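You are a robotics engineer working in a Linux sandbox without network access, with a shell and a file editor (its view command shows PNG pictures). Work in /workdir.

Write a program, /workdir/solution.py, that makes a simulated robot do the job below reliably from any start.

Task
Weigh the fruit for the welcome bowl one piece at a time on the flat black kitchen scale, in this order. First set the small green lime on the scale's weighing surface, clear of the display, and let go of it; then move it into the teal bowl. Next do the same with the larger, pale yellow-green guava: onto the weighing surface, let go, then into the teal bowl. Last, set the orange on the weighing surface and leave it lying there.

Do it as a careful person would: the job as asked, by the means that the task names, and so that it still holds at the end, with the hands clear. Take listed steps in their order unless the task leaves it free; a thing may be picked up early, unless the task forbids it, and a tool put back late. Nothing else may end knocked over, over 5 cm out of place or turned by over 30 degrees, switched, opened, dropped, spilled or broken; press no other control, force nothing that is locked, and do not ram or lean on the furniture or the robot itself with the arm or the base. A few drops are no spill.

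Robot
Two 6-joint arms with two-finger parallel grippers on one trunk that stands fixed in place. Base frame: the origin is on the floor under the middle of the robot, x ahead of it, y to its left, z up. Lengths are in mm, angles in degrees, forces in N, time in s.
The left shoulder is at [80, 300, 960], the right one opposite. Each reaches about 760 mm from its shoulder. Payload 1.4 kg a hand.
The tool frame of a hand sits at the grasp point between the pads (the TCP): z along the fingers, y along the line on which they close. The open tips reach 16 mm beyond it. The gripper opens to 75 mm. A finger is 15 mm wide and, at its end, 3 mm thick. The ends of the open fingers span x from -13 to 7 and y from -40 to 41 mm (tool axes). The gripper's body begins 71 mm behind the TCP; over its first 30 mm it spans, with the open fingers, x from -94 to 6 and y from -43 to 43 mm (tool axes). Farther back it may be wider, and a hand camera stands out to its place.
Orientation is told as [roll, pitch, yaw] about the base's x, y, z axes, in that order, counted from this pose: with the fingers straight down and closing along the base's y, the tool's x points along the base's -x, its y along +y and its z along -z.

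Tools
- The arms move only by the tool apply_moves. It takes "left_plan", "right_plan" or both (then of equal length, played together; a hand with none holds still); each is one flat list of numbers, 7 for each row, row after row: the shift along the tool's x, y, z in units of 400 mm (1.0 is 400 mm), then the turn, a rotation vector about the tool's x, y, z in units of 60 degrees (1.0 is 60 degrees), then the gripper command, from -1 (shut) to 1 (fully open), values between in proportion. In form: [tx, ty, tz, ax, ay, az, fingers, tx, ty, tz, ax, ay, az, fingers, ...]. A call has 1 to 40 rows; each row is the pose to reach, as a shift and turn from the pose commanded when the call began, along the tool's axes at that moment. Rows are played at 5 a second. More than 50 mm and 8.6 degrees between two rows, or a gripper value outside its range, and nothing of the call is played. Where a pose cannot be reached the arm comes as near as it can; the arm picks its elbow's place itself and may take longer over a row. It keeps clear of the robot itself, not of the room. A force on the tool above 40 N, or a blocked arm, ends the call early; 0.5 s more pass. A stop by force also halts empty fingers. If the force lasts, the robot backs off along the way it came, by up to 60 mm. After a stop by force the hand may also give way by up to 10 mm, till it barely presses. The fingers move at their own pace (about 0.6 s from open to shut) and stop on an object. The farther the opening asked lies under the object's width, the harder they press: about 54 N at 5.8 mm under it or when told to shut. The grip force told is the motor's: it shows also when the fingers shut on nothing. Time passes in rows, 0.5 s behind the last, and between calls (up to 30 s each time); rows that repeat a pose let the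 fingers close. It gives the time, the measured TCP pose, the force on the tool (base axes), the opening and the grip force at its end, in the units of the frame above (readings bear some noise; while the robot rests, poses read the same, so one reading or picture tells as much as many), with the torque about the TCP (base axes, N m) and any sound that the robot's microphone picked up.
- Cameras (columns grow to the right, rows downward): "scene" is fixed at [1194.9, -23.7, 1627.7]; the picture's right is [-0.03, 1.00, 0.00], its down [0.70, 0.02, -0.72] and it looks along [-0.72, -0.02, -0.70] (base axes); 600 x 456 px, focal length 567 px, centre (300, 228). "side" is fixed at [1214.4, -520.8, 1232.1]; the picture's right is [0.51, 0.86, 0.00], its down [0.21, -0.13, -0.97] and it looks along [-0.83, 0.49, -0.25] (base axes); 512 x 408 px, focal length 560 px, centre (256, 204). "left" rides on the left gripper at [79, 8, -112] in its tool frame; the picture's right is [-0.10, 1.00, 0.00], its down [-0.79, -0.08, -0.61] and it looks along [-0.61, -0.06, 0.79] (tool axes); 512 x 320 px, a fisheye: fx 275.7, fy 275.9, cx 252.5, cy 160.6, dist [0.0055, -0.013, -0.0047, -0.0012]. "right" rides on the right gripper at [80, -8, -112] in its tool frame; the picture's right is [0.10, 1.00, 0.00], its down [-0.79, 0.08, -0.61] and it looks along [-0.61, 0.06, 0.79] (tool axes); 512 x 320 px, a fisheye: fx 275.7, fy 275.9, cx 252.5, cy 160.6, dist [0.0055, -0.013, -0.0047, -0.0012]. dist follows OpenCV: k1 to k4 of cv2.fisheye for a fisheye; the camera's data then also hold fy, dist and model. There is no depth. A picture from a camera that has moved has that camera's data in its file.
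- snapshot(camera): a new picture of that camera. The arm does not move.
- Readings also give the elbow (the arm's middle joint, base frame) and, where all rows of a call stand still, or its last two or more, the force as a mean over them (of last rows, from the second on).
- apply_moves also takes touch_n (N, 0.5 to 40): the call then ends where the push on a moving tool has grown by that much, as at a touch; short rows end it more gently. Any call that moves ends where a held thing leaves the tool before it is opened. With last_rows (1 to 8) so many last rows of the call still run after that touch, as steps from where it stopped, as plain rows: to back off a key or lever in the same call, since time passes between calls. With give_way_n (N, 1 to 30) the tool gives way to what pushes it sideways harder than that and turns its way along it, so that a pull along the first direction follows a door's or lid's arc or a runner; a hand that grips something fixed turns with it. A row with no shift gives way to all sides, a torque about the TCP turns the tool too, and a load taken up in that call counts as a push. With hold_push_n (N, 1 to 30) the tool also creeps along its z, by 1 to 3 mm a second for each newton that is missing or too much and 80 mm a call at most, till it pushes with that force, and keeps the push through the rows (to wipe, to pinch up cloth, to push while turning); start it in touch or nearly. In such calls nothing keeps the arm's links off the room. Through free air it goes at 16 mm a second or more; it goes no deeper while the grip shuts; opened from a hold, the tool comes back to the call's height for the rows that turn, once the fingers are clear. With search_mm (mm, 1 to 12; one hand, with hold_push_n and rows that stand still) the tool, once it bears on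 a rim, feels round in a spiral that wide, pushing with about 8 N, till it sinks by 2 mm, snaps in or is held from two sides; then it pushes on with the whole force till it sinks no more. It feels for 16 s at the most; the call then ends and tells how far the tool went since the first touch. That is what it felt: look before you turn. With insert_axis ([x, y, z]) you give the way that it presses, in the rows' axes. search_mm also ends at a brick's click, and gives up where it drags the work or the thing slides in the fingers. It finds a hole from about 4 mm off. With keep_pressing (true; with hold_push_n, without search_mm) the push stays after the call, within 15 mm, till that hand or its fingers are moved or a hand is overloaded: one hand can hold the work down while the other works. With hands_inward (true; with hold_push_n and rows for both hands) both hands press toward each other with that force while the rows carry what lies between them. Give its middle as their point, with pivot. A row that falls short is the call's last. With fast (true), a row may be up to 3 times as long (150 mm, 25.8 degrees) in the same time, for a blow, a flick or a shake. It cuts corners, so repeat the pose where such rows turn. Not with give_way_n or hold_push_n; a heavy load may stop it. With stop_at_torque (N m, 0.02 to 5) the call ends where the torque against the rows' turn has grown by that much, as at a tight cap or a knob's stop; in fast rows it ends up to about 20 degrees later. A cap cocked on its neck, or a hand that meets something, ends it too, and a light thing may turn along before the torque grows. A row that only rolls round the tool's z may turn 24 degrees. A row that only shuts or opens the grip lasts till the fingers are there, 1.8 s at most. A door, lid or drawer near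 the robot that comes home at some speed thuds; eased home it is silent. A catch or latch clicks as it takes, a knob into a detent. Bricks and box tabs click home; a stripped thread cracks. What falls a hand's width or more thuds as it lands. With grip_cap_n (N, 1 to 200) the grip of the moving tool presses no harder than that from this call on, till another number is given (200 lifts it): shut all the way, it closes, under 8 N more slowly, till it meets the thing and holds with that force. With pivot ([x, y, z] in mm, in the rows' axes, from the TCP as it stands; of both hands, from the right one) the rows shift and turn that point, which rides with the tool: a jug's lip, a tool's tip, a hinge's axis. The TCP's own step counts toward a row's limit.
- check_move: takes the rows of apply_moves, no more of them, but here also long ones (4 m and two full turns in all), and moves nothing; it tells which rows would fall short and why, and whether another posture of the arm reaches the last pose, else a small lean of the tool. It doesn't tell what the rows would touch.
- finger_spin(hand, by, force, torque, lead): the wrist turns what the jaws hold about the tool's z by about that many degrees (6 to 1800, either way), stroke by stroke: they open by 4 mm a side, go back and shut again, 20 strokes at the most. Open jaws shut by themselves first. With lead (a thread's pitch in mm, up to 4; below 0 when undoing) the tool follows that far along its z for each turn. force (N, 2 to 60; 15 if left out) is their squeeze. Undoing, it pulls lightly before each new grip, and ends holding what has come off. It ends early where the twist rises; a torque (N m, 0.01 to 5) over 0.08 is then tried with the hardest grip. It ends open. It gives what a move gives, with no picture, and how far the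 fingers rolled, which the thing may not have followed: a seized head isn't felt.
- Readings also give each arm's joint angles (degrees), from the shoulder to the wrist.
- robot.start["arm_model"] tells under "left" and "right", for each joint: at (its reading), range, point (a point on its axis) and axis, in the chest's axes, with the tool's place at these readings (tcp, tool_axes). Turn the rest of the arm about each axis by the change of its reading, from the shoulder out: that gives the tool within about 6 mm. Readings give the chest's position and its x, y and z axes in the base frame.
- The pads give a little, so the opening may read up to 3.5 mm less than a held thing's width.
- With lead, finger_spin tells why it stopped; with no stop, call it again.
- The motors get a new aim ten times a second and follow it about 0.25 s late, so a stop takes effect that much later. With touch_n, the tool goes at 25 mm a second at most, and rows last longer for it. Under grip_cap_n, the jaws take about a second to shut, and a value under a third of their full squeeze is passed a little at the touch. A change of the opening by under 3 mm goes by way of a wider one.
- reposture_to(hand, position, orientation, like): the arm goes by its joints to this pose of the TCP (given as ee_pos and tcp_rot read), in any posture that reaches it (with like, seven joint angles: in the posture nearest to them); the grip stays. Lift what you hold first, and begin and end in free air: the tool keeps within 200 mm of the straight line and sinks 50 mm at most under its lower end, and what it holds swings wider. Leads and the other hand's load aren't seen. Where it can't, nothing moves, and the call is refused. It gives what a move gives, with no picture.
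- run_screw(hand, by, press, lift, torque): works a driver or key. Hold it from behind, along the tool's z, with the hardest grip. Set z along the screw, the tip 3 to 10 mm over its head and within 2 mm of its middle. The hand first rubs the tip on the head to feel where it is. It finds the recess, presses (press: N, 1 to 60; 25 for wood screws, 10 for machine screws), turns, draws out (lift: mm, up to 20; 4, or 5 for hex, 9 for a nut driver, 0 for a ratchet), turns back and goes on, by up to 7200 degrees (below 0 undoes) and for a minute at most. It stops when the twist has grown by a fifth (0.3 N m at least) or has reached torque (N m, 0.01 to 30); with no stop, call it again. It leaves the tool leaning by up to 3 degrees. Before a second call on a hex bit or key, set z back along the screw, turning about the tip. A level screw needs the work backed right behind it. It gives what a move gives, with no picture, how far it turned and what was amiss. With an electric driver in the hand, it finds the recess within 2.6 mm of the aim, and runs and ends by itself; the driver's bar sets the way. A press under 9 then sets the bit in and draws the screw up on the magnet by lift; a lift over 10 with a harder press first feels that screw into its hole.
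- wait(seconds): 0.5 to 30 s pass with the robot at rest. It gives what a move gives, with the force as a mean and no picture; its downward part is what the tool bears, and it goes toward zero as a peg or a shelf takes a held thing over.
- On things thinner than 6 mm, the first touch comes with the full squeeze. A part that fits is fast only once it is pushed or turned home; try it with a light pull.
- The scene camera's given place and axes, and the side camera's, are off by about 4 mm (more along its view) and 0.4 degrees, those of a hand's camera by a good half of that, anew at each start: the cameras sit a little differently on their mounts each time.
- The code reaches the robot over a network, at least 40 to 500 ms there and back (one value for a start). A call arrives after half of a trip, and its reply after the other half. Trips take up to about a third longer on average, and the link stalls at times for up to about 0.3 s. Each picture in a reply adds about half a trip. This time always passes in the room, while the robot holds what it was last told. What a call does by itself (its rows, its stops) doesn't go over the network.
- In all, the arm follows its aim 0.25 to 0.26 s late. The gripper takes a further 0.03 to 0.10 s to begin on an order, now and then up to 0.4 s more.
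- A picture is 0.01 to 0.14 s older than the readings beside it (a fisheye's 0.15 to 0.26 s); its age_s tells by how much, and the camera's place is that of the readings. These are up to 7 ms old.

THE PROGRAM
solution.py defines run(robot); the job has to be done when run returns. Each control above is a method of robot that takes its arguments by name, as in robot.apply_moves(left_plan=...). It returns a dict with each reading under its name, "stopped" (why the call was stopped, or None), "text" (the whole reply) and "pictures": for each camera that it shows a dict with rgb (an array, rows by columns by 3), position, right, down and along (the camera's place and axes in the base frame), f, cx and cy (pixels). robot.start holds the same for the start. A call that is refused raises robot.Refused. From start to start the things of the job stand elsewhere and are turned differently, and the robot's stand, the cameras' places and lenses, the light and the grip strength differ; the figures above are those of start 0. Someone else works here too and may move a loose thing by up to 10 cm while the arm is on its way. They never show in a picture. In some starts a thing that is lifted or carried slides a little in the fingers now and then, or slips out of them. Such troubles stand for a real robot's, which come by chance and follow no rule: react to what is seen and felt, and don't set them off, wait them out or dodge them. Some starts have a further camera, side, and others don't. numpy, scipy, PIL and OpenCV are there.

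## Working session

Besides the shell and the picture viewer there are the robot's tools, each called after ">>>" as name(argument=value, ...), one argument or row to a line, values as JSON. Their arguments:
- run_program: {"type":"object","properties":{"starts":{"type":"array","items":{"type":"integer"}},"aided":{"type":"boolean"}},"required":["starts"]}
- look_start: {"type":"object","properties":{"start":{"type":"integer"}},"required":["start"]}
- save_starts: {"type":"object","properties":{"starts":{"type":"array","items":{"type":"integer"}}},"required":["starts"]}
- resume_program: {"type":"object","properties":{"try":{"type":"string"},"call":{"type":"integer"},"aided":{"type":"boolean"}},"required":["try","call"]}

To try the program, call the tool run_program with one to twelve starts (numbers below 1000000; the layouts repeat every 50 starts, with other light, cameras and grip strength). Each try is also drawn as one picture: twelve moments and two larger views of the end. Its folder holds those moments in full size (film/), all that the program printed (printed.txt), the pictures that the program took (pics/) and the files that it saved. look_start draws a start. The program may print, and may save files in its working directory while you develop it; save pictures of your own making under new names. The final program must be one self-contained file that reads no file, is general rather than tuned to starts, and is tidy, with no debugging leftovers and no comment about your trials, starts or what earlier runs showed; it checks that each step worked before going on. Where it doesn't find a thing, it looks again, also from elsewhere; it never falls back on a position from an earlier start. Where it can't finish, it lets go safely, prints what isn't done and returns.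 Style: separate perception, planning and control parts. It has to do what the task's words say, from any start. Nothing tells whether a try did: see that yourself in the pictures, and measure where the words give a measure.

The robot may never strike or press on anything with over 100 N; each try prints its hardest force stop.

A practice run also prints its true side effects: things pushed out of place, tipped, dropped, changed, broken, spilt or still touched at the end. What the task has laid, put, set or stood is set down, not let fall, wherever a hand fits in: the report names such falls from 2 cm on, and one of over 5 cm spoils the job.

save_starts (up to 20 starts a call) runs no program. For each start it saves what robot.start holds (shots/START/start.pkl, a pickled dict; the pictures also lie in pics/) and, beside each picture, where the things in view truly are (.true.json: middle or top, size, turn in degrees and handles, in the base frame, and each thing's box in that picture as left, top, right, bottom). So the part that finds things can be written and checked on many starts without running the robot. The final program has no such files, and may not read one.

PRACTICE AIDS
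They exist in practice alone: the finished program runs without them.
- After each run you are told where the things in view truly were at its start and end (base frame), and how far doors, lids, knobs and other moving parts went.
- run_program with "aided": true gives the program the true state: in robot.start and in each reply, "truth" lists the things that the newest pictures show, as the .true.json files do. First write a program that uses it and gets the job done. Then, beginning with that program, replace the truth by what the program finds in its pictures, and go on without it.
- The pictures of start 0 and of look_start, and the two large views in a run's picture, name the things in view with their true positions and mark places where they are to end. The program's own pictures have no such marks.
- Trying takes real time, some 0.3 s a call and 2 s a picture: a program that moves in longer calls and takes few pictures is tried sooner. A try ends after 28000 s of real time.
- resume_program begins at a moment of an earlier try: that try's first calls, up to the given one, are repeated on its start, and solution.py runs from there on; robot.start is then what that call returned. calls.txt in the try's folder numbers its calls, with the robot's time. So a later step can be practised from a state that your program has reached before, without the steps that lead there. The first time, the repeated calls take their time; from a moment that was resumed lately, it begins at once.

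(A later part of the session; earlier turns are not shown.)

```bash
cd /workdir; cat parts/p3_belief.py
```

```text
# ======================================================================================
# Perception: what is known of the things, the cameras and the arms
# ======================================================================================

THINGS = ("scale", "bowl", "bottle", *FRUITS)


class Belief:
    """A Kalman filter over the places of the things and the errors of cameras and joints."""

    JOINT_ERROR = np.array([1.2, 3.0, 4.5, 4.0, 3.0, 3.0]) * DEG
    JOINT_FLEX = np.array([0.7, 0.7, 0.7]) * DEG
    JOINT_PLAY = np.array([0.2, 0.3, 0.4, 0.4, 0.3, 0.3]) * DEG
    SIZE_DOUBT = 0.9         # of a round fruit's radius as a picture shows it
    MOVED_AT_MOST = 170.0    # a known thing isn't sought farther than this from its place
    SURPRISE = 16.0          # chi squared from which a thing counts as moved
    SOLID_SUPPORT = 0.45     # the share of its outline that must show for that
    GRAZING = 27 * DEG       # seen from lower than this, only a fruit close by can be told to have moved
    CLOSE_BY = 300.0

    def __init__(self, start):
        self.arms = {side: Kinematics(start, side) for side in SIDES}
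        spreads = {name: [4.0] * 3 + [0.4 * DEG] * 3 for name in ("scene", "side")}
        spreads.update({name: [300.0, 300.0, 0.3, 1.0] for name in THINGS})
        self.mounts, self.joints, self.openings = {}, {}, {}
        for side in SIDES:
            spreads[side] = np.r_[self.JOINT_ERROR, self.JOINT_FLEX, self.JOINT_PLAY]
            spreads[side + " mount"] = [2.5] * 3 + [0.25 * DEG] * 3
            tcp, axes = read_pose(start, side)
            view = View(side, start["pictures"][side])
            self.mounts[side] = (view.position - tcp) @ axes, axes.T @ view.axes
            self.joints[side] = self.arms[side].read(start)
            self.openings[side] = start[side + "_grip_width"]
        ends = np.cumsum([len(s) for s in spreads.values()])
        self.slots = {name: np.arange(end - len(s), end) for (name, s), end in zip(spreads.items(), ends)}
        self.mean = np.zeros(ends[-1])
        self.cov = np.diag(np.concatenate(list(spreads.values())) ** 2)
        self.known = set()
        self.gains = {}
        self.finger_sightings = dict.fromkeys(SIDES, 0)
        for side in SIDES:
            self.expect_true_fingertips(side)

    # ---- the arms

    def expect_true_fingertips(self, side):
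        """The joints' errors largely cancel at the fingertips in everyday postures."""
        slots = self.slots[side][:6]
        for posture in ([0, 10, 110, 60, 0, 0], [0, 30, 75, 50, 0, 0]):
            q = np.array(posture) * DEG
            slopes = np.zeros((3, len(self.mean)))
            slopes[:, slots] = self.arms[side].jacobian(q, self.arms[side].pose(q)[0])[:3] / 9.0
            self.mean, self.cov, _ = self.condition(self.mean, self.cov, slopes, np.zeros(3))

    def joint_error(self, side, q, mean=None):
        """What the true joint angles have beyond the motors' readings q."""
        values = (self.mean if mean is None else mean)[self.slots[side]]
        slopes = np.sin(np.cumsum(q[..., 1:4], -1) - [0, self.arms[side].straight, 0])
        loads = slopes @ np.array([[0.55, 0, 0], [0.35, 0.75, 0], [0.1, 0.25, 1.0]])
        error = values[:6] + values[9:] + np.zeros_like(q)
        error[..., 1:4] += values[6:9] * (loads - 0.5)
        return error

    def true_joints(self, side, q=None):
        q = self.joints[side] if q is None else q
        return q + self.joint_error(side, q)

    def motor_joints(self, side, q):
        return q - self.joint_error(side, q - self.joint_error(side, q))

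    def tool_pose(self, side):
        return self.arms[side].pose(self.true_joints(side))

    def note_reading(self, reply):
        for side in SIDES:
            q = self.arms[side].read(reply)
            kept = np.exp(-np.abs(q - self.joints[side]).max() / (10 * DEG))
            play = self.slots[side][9:]
            self.mean[play] *= kept
            self.cov[play, :] *= kept
            self.cov[:, play] *= kept
            self.cov[play, play] += (1 - kept ** 2) * self.JOINT_PLAY ** 2
            self.joints[side], self.openings[side] = q, reply[side + "_grip_width"]

    def seen_tool(self, view, mean):
        """The true pose of the hand that took a picture."""
        side, arm = view.name, self.arms[view.name]
        axes = view.given[1] @ self.mounts[side][1].T
        tcp = view.given[0] - axes @ self.mounts[side][0]
        q = self.joints[side]
        (read, true), (read_axes, true_axes) = arm.pose(np.stack([q, q + self.joint_error(side, q, mean)]))
        correction = true_axes @ read_axes.T
        return true + correction @ (tcp - read), correction @ axes

    def frames(self, view, mean):
        """Origin and axes of the camera and of everything that it may show."""
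        frames = {name: (mean[self.slots[name][:3]], turn(2, mean[self.slots[name][3]])) for name in THINGS}
        if view.name in SIDES:
            tcp, axes = frames["fingers"] = self.seen_tool(view, mean)
            error, (place, mount) = mean[self.slots[view.name + " mount"]], self.mounts[view.name]
            frames["camera"] = tcp + axes @ (place + error[:3]), axes @ spin(error[3:]) @ mount
        else:
            error = mean[self.slots[view.name]]
            frames["camera"] = view.given[0] + error[:3], spin(error[3:]) @ view.given[1]
        return frames

    # ---- the things

    def place(self, name):
        return self.mean[self.slots[name][:3]].copy()

    def heading(self, name):
        return self.mean[self.slots[name][3]]

    def on_scale(self, point):
        """A point's x and y in the scale's frame."""
        return ((point - self.place("scale")) @ turn(2, self.heading("scale")))[..., :2]

    def carrier(self, point):
        """What a fruit at this point lies on."""
        if "bowl" in self.known and np.linalg.norm((point - self.place("bowl"))[:2]) < BOWL_INSIDE:
            return "bowl"
        if "scale" in self.known and (np.abs(self.on_scale(point)) < SCALE_HALF).all():
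            return "scale"
        return "counter"

    def rest_height(self, name, point):
        """Height of a thing's origin when it rests at this point, and how well that is known."""
        if name not in FRUITS:
            return COUNTER_Z, 0.3
        fruit, carrier = FRUITS[name], self.carrier(point)
        if carrier == "bowl":
            return COUNTER_Z + height_in_bowl(name, np.linalg.norm((point - self.place("bowl"))[:2])), 4.0
        return COUNTER_Z + fruit.height + (SCALE_HEIGHT if carrier == "scale" else 0), fruit.roundness + 0.2

    def reset(self, mean, cov, name, origin, heading, spread):
        """Begin anew with a thing, at rest near this place."""
        slots = self.slots[name]
        height, height_spread = self.rest_height(name, origin)
        mean[slots] = [origin[0], origin[1], height, heading]
        cov[slots, :] = cov[:, slots] = 0
        cov[slots, slots] = np.array([spread, spread, height_spread, 0.3]) ** 2

    def expect(self, name, origin, spread):
        self.reset(self.mean, self.cov, name, origin, self.heading(name), spread)
        self.known.add(name)

    def loosen(self, name, spread):
        slots = self.slots[name][:2]
        self.cov[slots, slots] += spread ** 2

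    # ---- learning from a picture

    @staticmethod
    def condition(mean, cov, slopes, misses):
        """The Kalman update for misses of unit noise, and how surprising they were."""
        spread = slopes @ cov @ slopes.T + np.eye(len(misses))
        gain = np.linalg.solve(spread, slopes @ cov).T
        cov = cov - gain @ slopes @ cov
        return mean - gain @ misses, (cov + cov.T) / 2, misses @ np.linalg.solve(spread, misses)

    def misses(self, view, sightings, mean):
        frames = self.frames(view, mean)
        position, camera = frames["camera"]
        out = []
        for s in sightings:
            origin, axes = frames[s.kind]
            rays = unit(origin + s.points @ axes.T - position) @ camera
            independent = min(1.0, (20 if s.kind == "scale" else 10) * np.sqrt(s.support) / len(rays))
            weights = np.sqrt(independent) / s.sigma
            miss = (rays * s.normals).sum(1) * weights
            if s.kind in FRUITS:
                size_doubt = max(self.SIZE_DOUBT, FRUITS[s.kind].roundness)
                by_size = weights * size_doubt / np.linalg.norm(s.origin - view.position)
                miss -= unit(by_size) * (unit(by_size) @ miss) * (1 - 1 / np.sqrt(1 + by_size @ by_size))
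            out.append(miss)
        return np.concatenate(out)

    def suppose(self, view, sightings, shifted):
        """The filter after these sightings if the shifted things have moved, and its surprise."""
        prior, cov = self.mean.copy(), self.cov.copy()
        for s in sightings:
            if s.kind in shifted:
                self.reset(prior, cov, s.kind, s.origin, np.arctan2(s.axes[1, 0], s.axes[0, 0]), 150.0)
        blocks = [view.name, view.name + " mount"] + [s.kind for s in sightings]
        slots = np.concatenate([self.slots[name] for name in blocks if name in self.slots])
        mean = prior
        for _ in range(2):
            misses = self.misses(view, sightings, mean)
            slopes = np.zeros((len(misses), len(mean)))
            for k in slots:
                nudged = mean.copy()
                nudged[k] += 1e-5
                slopes[:, k] = (self.misses(view, sightings, nudged) - misses) / 1e-5
            mean, new_cov, surprise = self.condition(prior, cov, slopes, misses + slopes @ (prior - mean))
        return mean, new_cov, surprise

    def prepare_view(self, name, picture):
        view = View(name, picture)
        view.position, view.axes = self.frames(view, self.mean)["camera"]
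        if name in SIDES:
            tcp, axes = self.seen_tool(view, self.mean)
            for shape in hand_silhouettes(self.openings[name]):
                pixels = view.project(tcp + along_polygon(shape, 200) @ axes.T)
                cv2.fillPoly(view.hidden, [pixels.round().astype(np.int32)], 1)
            view.hidden = cv2.dilate(view.hidden, np.ones((7, 7), np.uint8))
        for side in SIDES:
            if side != name:
                view.hide(*self.arms[side].balls(self.true_joints(side), self.openings[side])[:2], slack=8)
        self.gains[name] = view.balance(self.gains.get(name, np.ones(3)))
        return view

    def guesses(self, view, name):
        """Rough poses at which a picture may show a thing, with how far to search in pixels."""
        if name in ("scale", "bowl"):
            return [(place, turn(2, heading), 10) for place, heading in search_flat(view, name)]
        radius, lift = (FRUITS[name].radius, 0) if name in FRUITS else (CAP_RADIUS, CAP_HEIGHT)
        guesses = []
        for ray, size in colour_blobs(view, name):
            by_size = radius / np.sin(size)
            height = COUNTER_Z + (radius + 8 if name in FRUITS else lift)
            by_height = (height - view.position[2]) / ray[2] if ray[2] < -0.2 else np.inf
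            distances = [by_height] if 0.8 < by_size / by_height < 2.0 else []
            if abs(view.position[2] + by_size * ray[2] - height) < 25 and view.name in SIDES:
                distances.append(by_size)
            for distance in distances:
                centre = view.position + distance * ray
                if WORK_X[0] < centre[0] < WORK_X[1] and WORK_Y[0] < centre[1] < WORK_Y[1]:
                    reach = int(np.clip(0.5 * radius / distance * view.f, 4, 16))
                    guesses.append((centre - lift * UP, np.eye(3), reach))
        return guesses[:8]

    @staticmethod
    def convincing(view, s):
        """How sure a sighting is, from its outline and from the colour inside it."""
        if s.kind == "bottle":
            shoulder = view.project(ball_outline(s.origin + UP * 68, view.position, 9.0, 16))
            white = (view.sample(view.sat, shoulder) < 0.36) & (view.sample(view.val, shoulder) > 0.5)
            return s.support * s.agreement * (white.mean() > 0.4)
        if s.kind not in FRUITS:
            return s.support * s.agreement
        fruit = FRUITS[s.kind]
        middle = s.origin + UP * fruit.radius * 0.2
        points = np.vstack([ball_outline(middle, view.position, fruit.radius * k, 16) for k in (0.25, 0.5, 0.7)])
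        pixels = view.project(points)
        pixels = pixels[view.shows(pixels) & ~view.screened(points, s.kind)]
        if len(pixels) < 10:
            return 0.0
        hue, sat = np.median(view.sample(view.hue, pixels)), np.percentile(view.sample(view.sat, pixels), 70)
        return s.support * s.agreement * (fruit.hues[0] < hue < fruit.hues[1] and sat > fruit.saturation)

    def sight(self, view, name, expected):
        """The best sighting of a thing in a picture, or None. It is sought first at the expected pose."""
        slack = 8.0 if view.name in SIDES else 3.0
        found = []
        if expected is not None:
            s = fit_outline(view, name, *expected, 8, slack)
            if s is not None and self.convincing(view, s) > 0.16:
                found.append((self.convincing(view, s) + 0.25, s))
        lookalikes = name == "bottle" and name in self.known and view.name in SIDES
        if not lookalikes and (not found or found[0][1].agreement < 0.75):
            needed = 0.3 if name in FRUITS or name not in self.known else 0.45
            for origin, axes, reach in self.guesses(view, name):
                s = fit_outline(view, name, origin, axes, reach, slack)
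                if s is not None and self.convincing(view, s) > needed:
                    if name not in self.known or np.linalg.norm(s.origin - self.place(name)) < self.MOVED_AT_MOST:
                        found.append((self.convincing(view, s), s))
        for _, s in sorted(found, key=lambda pair: -pair[0]):
            if self.suppose(view, [s], {name})[2] < 30:
                return s
        return None

    def is_solid(self, view, s):
        from_above = unit(view.position - s.origin)[2] > np.sin(self.GRAZING)
        close_fruit = s.kind in FRUITS and np.linalg.norm(view.position - s.origin) < self.CLOSE_BY
        return s.support >= self.SOLID_SUPPORT and (from_above or close_fruit)

    def explain(self, view, sightings):
        """The filter after these sightings and those that it took in. As few things as will do are taken
        to have moved, and only on good evidence."""
        seen = {s.kind for s in sightings} & set(THINGS)
        shifted = seen - self.known
        best = self.suppose(view, sightings, shifted)
        floor = self.suppose(view, sightings, seen)[2]
        while best[2] > floor + self.SURPRISE:
            options = {name: self.suppose(view, sightings, shifted | {name}) for name in seen - shifted}
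            name = min(options, key=lambda name: options[name][2])
            if options[name][2] > best[2] - self.SURPRISE:
                break
            if not any(s.kind == name and self.is_solid(view, s) for s in sightings):
                rest = [s for s in sightings if s.kind != name]
                return self.explain(view, rest) if rest else (self.mean, self.cov, [])
            best = options[name]
            shifted.add(name)
        return best[0], best[1], sightings

    def learn(self, view, names):
        """Take in a picture. Gives the sightings by name."""
        fingers = []
        if view.name in SIDES and self.openings[view.name] > 74 and self.finger_sightings[view.name] < 3:
            s = fit_outline(view, "fingers", *self.seen_tool(view, self.mean), 10, 60.0)
            if s is not None and s.support > 0.6:
                self.finger_sightings[view.name] += 1
                fingers.append(s)
        mean, cov, seen = self.mean, self.cov, {}
        for _ in range(2):
            frames, placed = self.frames(view, mean), (self.known | set(seen)) & set(names)
            view.screens = {name: frames[name][0] for name in placed - {"scale"}}
            sightings = [self.sight(view, name, frames[name] if name in placed else None) for name in names]
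            sightings = [s for s in sightings if s is not None] + fingers
            if not sightings:
                return {}
            mean, cov, sightings = self.explain(view, sightings)
            seen = {s.kind: s for s in sightings if s.kind in THINGS}
            before = view.position, view.axes
            view.position, view.axes = self.frames(view, mean)["camera"]
            if np.linalg.norm(view.position - before[0]) < 4 and np.abs(view.axes - before[1]).max() < 0.7 * DEG:
                break
        riders = {name: self.carrier(self.place(name)) for name in self.known & set(FRUITS) & set(names) - set(seen)}
        before, self.mean, self.cov = self.mean, mean, cov
        for name, carrier in riders.items():
            if carrier in seen:
                shift = self.place(carrier) - before[self.slots[carrier][:3]]
                if np.linalg.norm(shift) > 15:
                    self.expect(name, before[self.slots[name][:3]] + shift, 15.0)
        self.known |= set(seen)
        return seen


def hand_silhouettes(opening):
    """Polygons in the tool frame that cover the hand in its own camera's picture."""
    finger = np.array([[7, 0, 16], [7, 3, 16], [7, 6.5, -13], [10, 20, -53], [13, 21, -68], [-80, 21, -68],
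                       [-80, 0, -68], [-44, 0, -31], [-29, 0, -9], [-7, 0, 17]], float) + [0, opening / 2, 0]
    body = np.array([[14, 62, -68], [14, -62, -68], [-10, -62, -125], [-10, 62, -125]], float)
    inner = finger[[0, 9, 8, 7, 6, 4]]
    face = np.vstack([finger[:5], [[14, opening / 2, -68]]])
    return [part * [1, sign, 1] for part in (inner, face) for sign in (1, -1)] + [body]
```

```bash
cd /workdir; cat parts/p4_plan.py
```

```text
# ======================================================================================
# Planning
# ======================================================================================

class Room:
    """The counter and the known things on it as obstacles."""

    DOUBT = {"bottle": 8.0, "bowl": 0.0}
    FLANKS = (590.0, 415.0)    # the counter beyond this x and this far out to the sides isn't surveyed
    PARKED = (420.0, 90.0)     # a parked arm takes the room up to this x, and this far inward from its shoulder

    def __init__(self, belief, without=()):
        self.belief = belief
        self.places = {name: belief.place(name) for name in belief.known - set(without)}
        self.flank = max([self.FLANKS[1]] + [abs(belief.place(name)[1]) + 75 for name in without])

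    def to_surfaces(self, points):
        over = points[..., 2] - COUNTER_Z
        distance = np.maximum(COUNTER_FRONT - points[..., 0], over)
        if "scale" in self.places:
            outside = np.concatenate([np.abs(self.belief.on_scale(points)) - SCALE_HALF,
                                      over[..., None] - SCALE_HEIGHT], -1)
            to_scale = np.linalg.norm(np.maximum(outside, 0), axis=-1) + np.minimum(outside.max(-1), 0)
            distance = np.minimum(distance, to_scale)
        return distance

    def to_things(self, points):
        distance = np.maximum(self.FLANKS[0] - points[..., 0], self.flank - np.abs(points[..., 1])) + 10
        for name, place in self.places.items():
            if name != "scale":
                distance = np.minimum(distance, distance_to(name, points - place) - self.DOUBT.get(name, 2.0))
        return distance

    def to_all(self, points):
        return np.minimum(self.to_surfaces(points), self.to_things(points))

    def arm_gap(self, side, q, opening):
        """How clear an arm is of everything, the other arm included. The fingers may come closer than the rest."""
        centres, radii, is_finger = self.belief.arms[side].balls(q, opening)
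        other = self.belief.arms[SIDES[1 - SIDES.index(side)]].base[1]
        inward = abs(other) - np.sign(other) * centres[..., 1]
        parked = np.maximum(centres[..., 0] - self.PARKED[0], inward - self.PARKED[1]) - radii
        surfaces = (self.to_surfaces(centres) - radii) * np.where(is_finger, 3, 1)
        things = (self.to_things(centres) - radii) * np.where(is_finger, 2, 1)
        return np.minimum(np.minimum(surfaces, things), parked).min(-1)


@dataclass
class Hold:
    """A fruit in a hand."""
    name: str
    offset: np.ndarray = None     # its middle in the tool frame
    upright: np.ndarray = None    # the direction that was up when it lay, in the tool frame


@dataclass
class Stance:
    """How a hand stands at a fruit. While a search runs, the arrays hold many stances."""
    side: str
    centre: np.ndarray       # of the fruit
    axes: np.ndarray
    offset: np.ndarray       # the fruit's middle in the tool frame
    way: np.ndarray          # from where the hand comes
    opening: float
    numbers: np.ndarray      # what the search varied
    cost: float = 0.0

    def pose(self, back):
        return self.centre - act(self.axes, self.offset) + back * self.way, self.axes


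def cheapest(cost, low, high, near=None):
    """The cheapest point in a box, by differential evolution. With near, it keeps close to that point."""
    random, count, span = np.random.default_rng(0), 60, np.maximum(high - low, 1e-9)
    if near is None:
        points, anchor, pull = random.uniform(low, high, (8 * count, len(low))), low, 0.0
    else:
        anchor, pull = np.clip(near, low, high), 150.0
        points = np.clip(anchor + np.linspace(0, 0.08, count)[:, None] * span * random.normal(size=(count, len(low))),
                         low, high)

    def rating(points):
        return cost(points) + pull * (((points - anchor) / span) ** 2).sum(1)

    ratings = rating(points)
    order = np.argsort(ratings)[:count]
    points, ratings = points[order], ratings[order]
    for _ in range(110):
        if np.median(ratings) - ratings.min() < 0.3:
            break
        leaders = points[random.choice(np.argsort(ratings)[:count // 5], count)]
        steps = leaders - points + random.permutation(points) - random.permutation(points)
        steps *= random.uniform(0.3, 0.9, (count, 1)) * (random.random(steps.shape) < 0.85)
        children = np.clip(points + steps, low, high)
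        tried = rating(children)
        better = tried < ratings
        points[better], ratings[better] = children[better], tried[better]
    best = points[ratings.argmin()]
    return best, cost(best[None])[0]


class Planner:
    """Finds stances and routes for the arms, in true joint angles."""

    LEAST_BEND = 11 * DEG    # a straighter elbow doesn't hold its place
    LEAST_GAP = 4.0
    ROUTE_GAP = 30.0
    STRAINED = 45.0          # the cost from which a better stance is worth some work
    BARRED = 1000.0          # the cost from which a stance can't be used
    PICK_STAND_OFF = 100.0
    PUT_STAND_OFF = 55.0
    ROLL_STAND_OFF = 35.0
    LEAST_ROLL = 14.0        # a fruit that is rolled less rocks back
    HIGHEST_RELEASE = 36.0   # over the bowl's wall; that high only over another fruit, or where no hand fits in
    EASY_REACH = 695.0       # from the arm's base
    FARTHEST_PICK = 745.0
    VIEWING_TILT = 35 * DEG  # up to this tilt the hand's camera sees a fruit from above
    PAD_MIDDLE = np.array([-3.0, 0.0, 0.0])
    PAD_RANGE = np.array([[-5.0, 0.0, 0.0], [1.5, 0.0, 9.0]])
    TURN_RANGE = np.array([[0, -40, -100], [80, 40, 100]]) * DEG    # tilt, yaw and roll
    RISE = np.array([0, -1, 0, 1, 0, 0])    # the joints' motion that lifts the hand without turning it

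    def __init__(self, belief):
        self.belief = belief
        self.distrust = dict.fromkeys(SIDES, 0.0)    # a cost for an arm that has already tried the present step

    def joints(self, side, tcp, axes):
        """Joint vectors for poses, and the elbow's bend, which is below zero where the arm can't take them."""
        arm = self.belief.arms[side]
        q = arm.solve(tcp, axes)
        motor = self.belief.motor_joints(side, q)
        bend = np.minimum(q[..., 2], motor[..., 2]) - arm.straight
        bend = bend - np.linalg.norm(arm.pose(q)[0] - tcp, axis=-1) * DEG / 2
        return q, np.minimum(bend, 10 * (np.minimum(motor - arm.low, arm.high - motor).min(-1) - 2 * DEG))

    def strain(self, stance, room, distance, carried=None):
        """The cost of coming close to things and of stretching the arm on the way into stances."""
        back = np.array([0, 0.15, 0.35, 0.6, 1.0])[:, None] * distance
        tcp, axes = stance.pose(back[..., None])
        q, bend = self.joints(stance.side, tcp, axes)
        gap, bend = room.arm_gap(stance.side, q, stance.opening).min(0), bend.min(0)
        cost = 30 * (np.maximum(22 - gap, 0) / 18) ** 2 + 20 * (np.maximum(28 - bend / DEG, 0) / 17) ** 2
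        breach = np.maximum(self.LEAST_GAP - gap, 0) + np.maximum(self.LEAST_BEND - bend, 0) / DEG
        if carried:
            fruit_gap = room.to_all(tcp + act(axes, stance.offset)) - FRUITS[carried].height
            cramped = np.maximum(np.minimum(0.25 * back, 8) - fruit_gap, 0).max(0)
            cost, breach = cost + 2 * cramped ** 2, breach + np.maximum(cramped - 7, 0)
        return cost + self.BARRED * ((breach > 0) + breach)

    def search(self, side, ranges, opening, cost, like, locate=np.copy):
        """The cheapest stance, or None. The ranges give the lowest and the highest of the fruit's spot, its offset,
        the hand's turns and the steepness of its way; locate makes the fruit's middle from the spot."""
        def build(numbers):
            centre, offset, (tilt, yaw, roll, steep) = locate(numbers[..., :3]), numbers[..., 3:6], numbers.T[6:]
            axes = hand_axes(self.belief.arms[side].azimuth(centre) + yaw, tilt, roll)
            way = unit(steep[..., None] * UP - (1 - steep[..., None]) * axes[..., 2])
            return Stance(side, centre, axes, offset.copy(), way, opening, numbers)

        numbers, least = cheapest(lambda numbers: cost(build(numbers)), *np.column_stack(ranges), like and like.numbers)
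        if least < self.BARRED:
            return replace(build(numbers), cost=least)
        return like and self.search(side, ranges, opening, cost, None, locate)

    def awkwardness(self, stance, hold):
        """The cost of a hand that is turned askew, or that holds a fruit otherwise than wished."""
        tilt, yaw, roll = stance.numbers.T[6:9] / DEG
        cost = ((tilt - 25) / 25) ** 2 + 3 * (yaw / 30) ** 2 + 4 * (roll / 90) ** 2 + 30 * stance.axes[:, 2, 1] ** 2
        cost += (stance.offset - (self.PAD_MIDDLE if hold.offset is None else hold.offset)) ** 2 @ [0.6, 0, 0.2]
        return cost if hold.upright is None else cost + 25 * (1 - stance.axes[:, 2] @ hold.upright)

    def pick(self, side, hold, like=None):
        """A stance to take a fruit where it lies, so that it is then held about as wished."""
        room, place = Room(self.belief, [hold.name]), self.belief.place(hold.name)

        def cost(stance):
            askew = 3 * stance.numbers[:, 9]
            low_view = np.minimum(np.maximum(stance.numbers[:, 6] - self.VIEWING_TILT, 0) / DEG / 2, 8)
            return self.strain(stance, room, self.PICK_STAND_OFF) + self.awkwardness(stance, hold) + askew + low_view

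        opening = min(2 * FRUITS[hold.name].radius + 22, FULL_OPENING)
        return self.search(side, ([place, place], self.PAD_RANGE, self.TURN_RANGE, [0, 0.3]), opening, cost, like)

    def nearer_arm(self, name):
        return min(self.belief.arms.values(), key=lambda arm: arm.radius(self.belief.place(name)))

    def loose_fruit(self, besides):
        names = self.belief.known & set(FRUITS) - {besides}
        return [name for name in names if self.belief.carrier(self.belief.place(name)) == "counter"]

    def to_lane(self, name, points):
        """Distance, seen from above, from the line along which an arm reaches for a fruit."""
        lane = np.linspace(self.belief.place(name), self.nearer_arm(name).base, 100)[:50]
        return np.linalg.norm((points[..., None, :] - lane)[..., :2], axis=-1).min(-1)

    def blocker(self, name, stance):
        """Another fruit that cramps a stance at this one or, with no stance, lies on the way to it; or None."""
        for other in self.loose_fruit(name):
            place = self.belief.place(other)
            if stance is None:
                gap = self.to_lane(name, place) - 90
            else:
                arm = self.belief.arms[stance.side]
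                centres, radii, _ = arm.balls(arm.solve(*stance.pose(0)), stance.opening)
                gap = (distance_to(other, centres - place) - radii).min()
            if gap < 18:
                return other
        return None

    # Each landing gives the range of spots for a fruit, its middle for each spot, and the cost of such stances.

    def landing_on_scale(self, side, name):
        """Spots are shifts from the middle of the weighing surface."""
        middle = self.belief.place("scale") + turn(2, self.belief.heading("scale"))[:, :2] @ PAN_CENTRE
        middle[2] = self.belief.rest_height(name, middle)[0]
        return ([[-25, -25, 0], [25, 25, 0]], lambda spots: middle + spots,
                lambda stance: 0.03 * (stance.numbers[:, :2] ** 2).sum(1))

    def landing_in_bowl(self, side, name):
        """Spots are a distance from the bowl's axis, a direction and a gap over the bowl's wall."""
        middle = self.belief.place("bowl")
        toward_arm = self.belief.arms[side].azimuth(middle) + np.pi

        def locate(spots):
            across, direction, gap = spots.T
            return middle + np.stack([across * np.cos(toward_arm + direction), across * np.sin(toward_arm + direction),
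                                      height_in_bowl(name, across) + gap], -1)

        def descent(stance):
            rolled = stance.centre[:, 2] - middle[2] - height_in_bowl(name, 0.0)
            fallen = Room(self.belief, [name]).to_all(stance.centre) - FRUITS[name].radius
            return 0.025 * rolled ** 2 + 0.25 * np.maximum(fallen, 0) ** 2 + 0.05 * stance.numbers[:, 2] ** 2

        return [[0, -np.pi, 0], [BOWL_INSIDE - 3, np.pi, self.HIGHEST_RELEASE]], locate, descent

    def landing_on_counter(self, side, name):
        """Spots are shifts from a place before the arm; they are to be clear of other things and of their lanes."""
        fruit, room = FRUITS[name], Room(self.belief, [name])
        middle = np.array([COUNTER_FRONT + 110, self.belief.arms[side].base[1], COUNTER_Z + fruit.height])

        def crowding(stance):
            beside_scale = np.maximum(np.abs(self.belief.on_scale(stance.centre)) - SCALE_HALF, 0)
            gaps = [np.linalg.norm(beside_scale, axis=1), room.to_things(stance.centre)]
            gaps += [self.to_lane(other, stance.centre) - 60 for other in self.loose_fruit(name)]
            short = np.maximum(fruit.radius + 50 - np.min(gaps, 0), 0)
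            return 0.05 * short ** 2 + 0.0002 * (stance.numbers[:, :2] ** 2).sum(1)

        return [[-40, -190, 0], [60, 190, 0]], lambda spots: middle + spots, crowding

    def put(self, side, hold, target, like=None):
        """A stance to set a fruit down on the scale, in the bowl or out of the way on the counter."""
        landings = {"scale": self.landing_on_scale, "bowl": self.landing_in_bowl, "counter": self.landing_on_counter}
        room, (spots, locate, landing_cost) = Room(self.belief, [hold.name]), landings[target](side, hold.name)

        def cost(stance):
            strain = self.strain(stance, room, self.PUT_STAND_OFF, hold.name)
            return strain + self.awkwardness(stance, hold) + landing_cost(stance) - 2 * stance.numbers[:, 9]

        opening = min(2 * FRUITS[hold.name].radius + (4 if target == "bowl" else 12), FULL_OPENING)
        offsets = self.PAD_RANGE if hold.offset is None else [hold.offset] * 2
        return self.search(side, (spots, offsets, self.TURN_RANGE, [0.1, 0.8]), opening, cost, like, locate)

    def touches_down(self, name, stance):
        return Room(self.belief, [name]).to_all(stance.centre) < FRUITS[name].radius + 3

    def move(self, name, target):
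        """The stance to take a fruit with the arm and grip that can best bring it to the target, or None."""
        best, best_cost = None, np.inf
        for side in [self.nearer_arm(name).side] if target == "counter" else SIDES:
            if self.belief.arms[side].radius(self.belief.place(name)) < self.FARTHEST_PICK:
                put = self.put(side, Hold(name), target)
                wish = put and Hold(name, put.offset, put.axes[2] if target != "bowl" else None)
                pick = put and self.pick(side, wish)
                if pick and pick.cost + put.cost + self.distrust[side] < best_cost:
                    best, best_cost = pick, pick.cost + put.cost + self.distrust[side]
        return best

    def stroke(self, axes, offset):
        """The way of a finger that is drawn back over a fruit, which rolls half as far, till its tip is on top."""
        return -2 * np.maximum(FINGERTIP - 3 - offset[..., 2:], self.LEAST_ROLL) * unit(axes[..., 2] * [1, 1, 0])

    def roll(self, name, like=None):
        """A stance with the back of a shut finger on top of a far fruit, to roll it closer, or None."""
        room, place, arm = Room(self.belief, [name]), self.belief.place(name), self.nearer_arm(name)
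        if arm.radius(place) < self.EASY_REACH:
            return None

        def cost(stance):
            tilt, yaw = stance.numbers.T[6:8] / DEG
            drawn = replace(stance, centre=stance.centre + self.stroke(stance.axes, stance.offset) - 4 * UP)
            strain = np.maximum(*(self.strain(end, room, self.ROLL_STAND_OFF) for end in (stance, drawn)))
            return strain + 3 * (stance.offset[:, 2] + 10) + yaw ** 2 / 8 + (tilt - 80) ** 2 / 10

        stances = []
        for sign in (1, -1) if like is None else [np.sign(like.numbers[8])]:
            offsets = [[-3, -sign * (FRUITS[name].radius + 4), z] for z in (-10, FINGERTIP - 3)]
            turns = np.array([[65, -12, 90 * sign], [88, 12, 90 * sign]]) * DEG
            stances.append(self.search(arm.side, ([place, place], offsets, turns, [1, 1]), 0.0, cost, like))
        rolled = self.belief.joints[arm.side][5]
        return min(filter(None, stances), key=lambda s: s.cost + abs(s.numbers[8] - rolled), default=None)

    def viewpoint(self, side, inward, radius, tilt):
        """Joints that hold the hand's camera over the counter; inward is the swing toward the middle."""
        arm = self.belief.arms[side]
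        heading = inward * DEG * (1 if side == "right" else -1)
        tcp = arm.base + radius * turn(2, heading)[:, 0]
        tcp[2] = COUNTER_Z + 165
        return arm.solve(tcp, hand_axes(heading, tilt * DEG, 0.0))

    def lift(self, side, height):
        """A joint path that lifts the hand from where it is."""
        q, arm = self.belief.true_joints(side), self.belief.arms[side]
        return np.linspace(q, q + self.RISE * height / arm.radius(arm.chain(q)[0][2]), 3)

    def route(self, side, goal, hold):
        """A joint path from the present pose that arches as little as keeps it clear."""
        arm, start = self.belief.arms[side], self.belief.true_joints(side)
        room = Room(self.belief, [hold.name] if hold else [])
        progress = np.linspace(0, 1, 31)
        lifts = np.arange(0, 41, 2.0)
        paths = start + np.outer(ease(progress), goal - start)
        paths = paths + lifts[:, None, None] * DEG * np.outer(np.sin(np.pi * progress), self.RISE)
        motor = np.clip(self.belief.motor_joints(side, paths), arm.low + 2 * DEG, arm.high - 2 * DEG)
        paths = self.belief.true_joints(side, motor)
        gaps = room.arm_gap(side, paths, self.belief.openings[side])
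        tcp, axes = arm.pose(paths)
        if hold:
            gaps = np.minimum(gaps, room.to_all(tcp + act(axes, hold.offset)) - FRUITS[hold.name].radius)
        from_ends = [gaps[0, k] + 0.3 * np.linalg.norm((tcp - tcp[0, k])[..., :2], axis=-1) for k in (0, -1)]
        shortfall = np.maximum(np.minimum(self.ROUTE_GAP, np.minimum(*from_ends)) - gaps, 0).max(1)
        return paths[np.argmin(shortfall + 0.6 * lifts)]

    def reachable(self, side, pose):
        q, bend = self.joints(side, *pose)
        if bend < -2 * DEG:
            raise Setback("a pose is out of reach")
        shortage = max(self.LEAST_BEND - 2 * DEG - bend, 0)
        return q + shortage * np.array([0, -0.5, 1, -0.5, 0, 0]) * (q[2] < 45 * DEG)

    def line(self, side, pose):
        """A joint path that takes the TCP straight to a pose nearby."""
        arm = self.belief.arms[side]
        points, axes = arm.pose(np.linspace(self.belief.true_joints(side), self.reachable(side, pose), 9))
        return arm.solve(np.linspace(points[0], points[-1], 9), axes)
```

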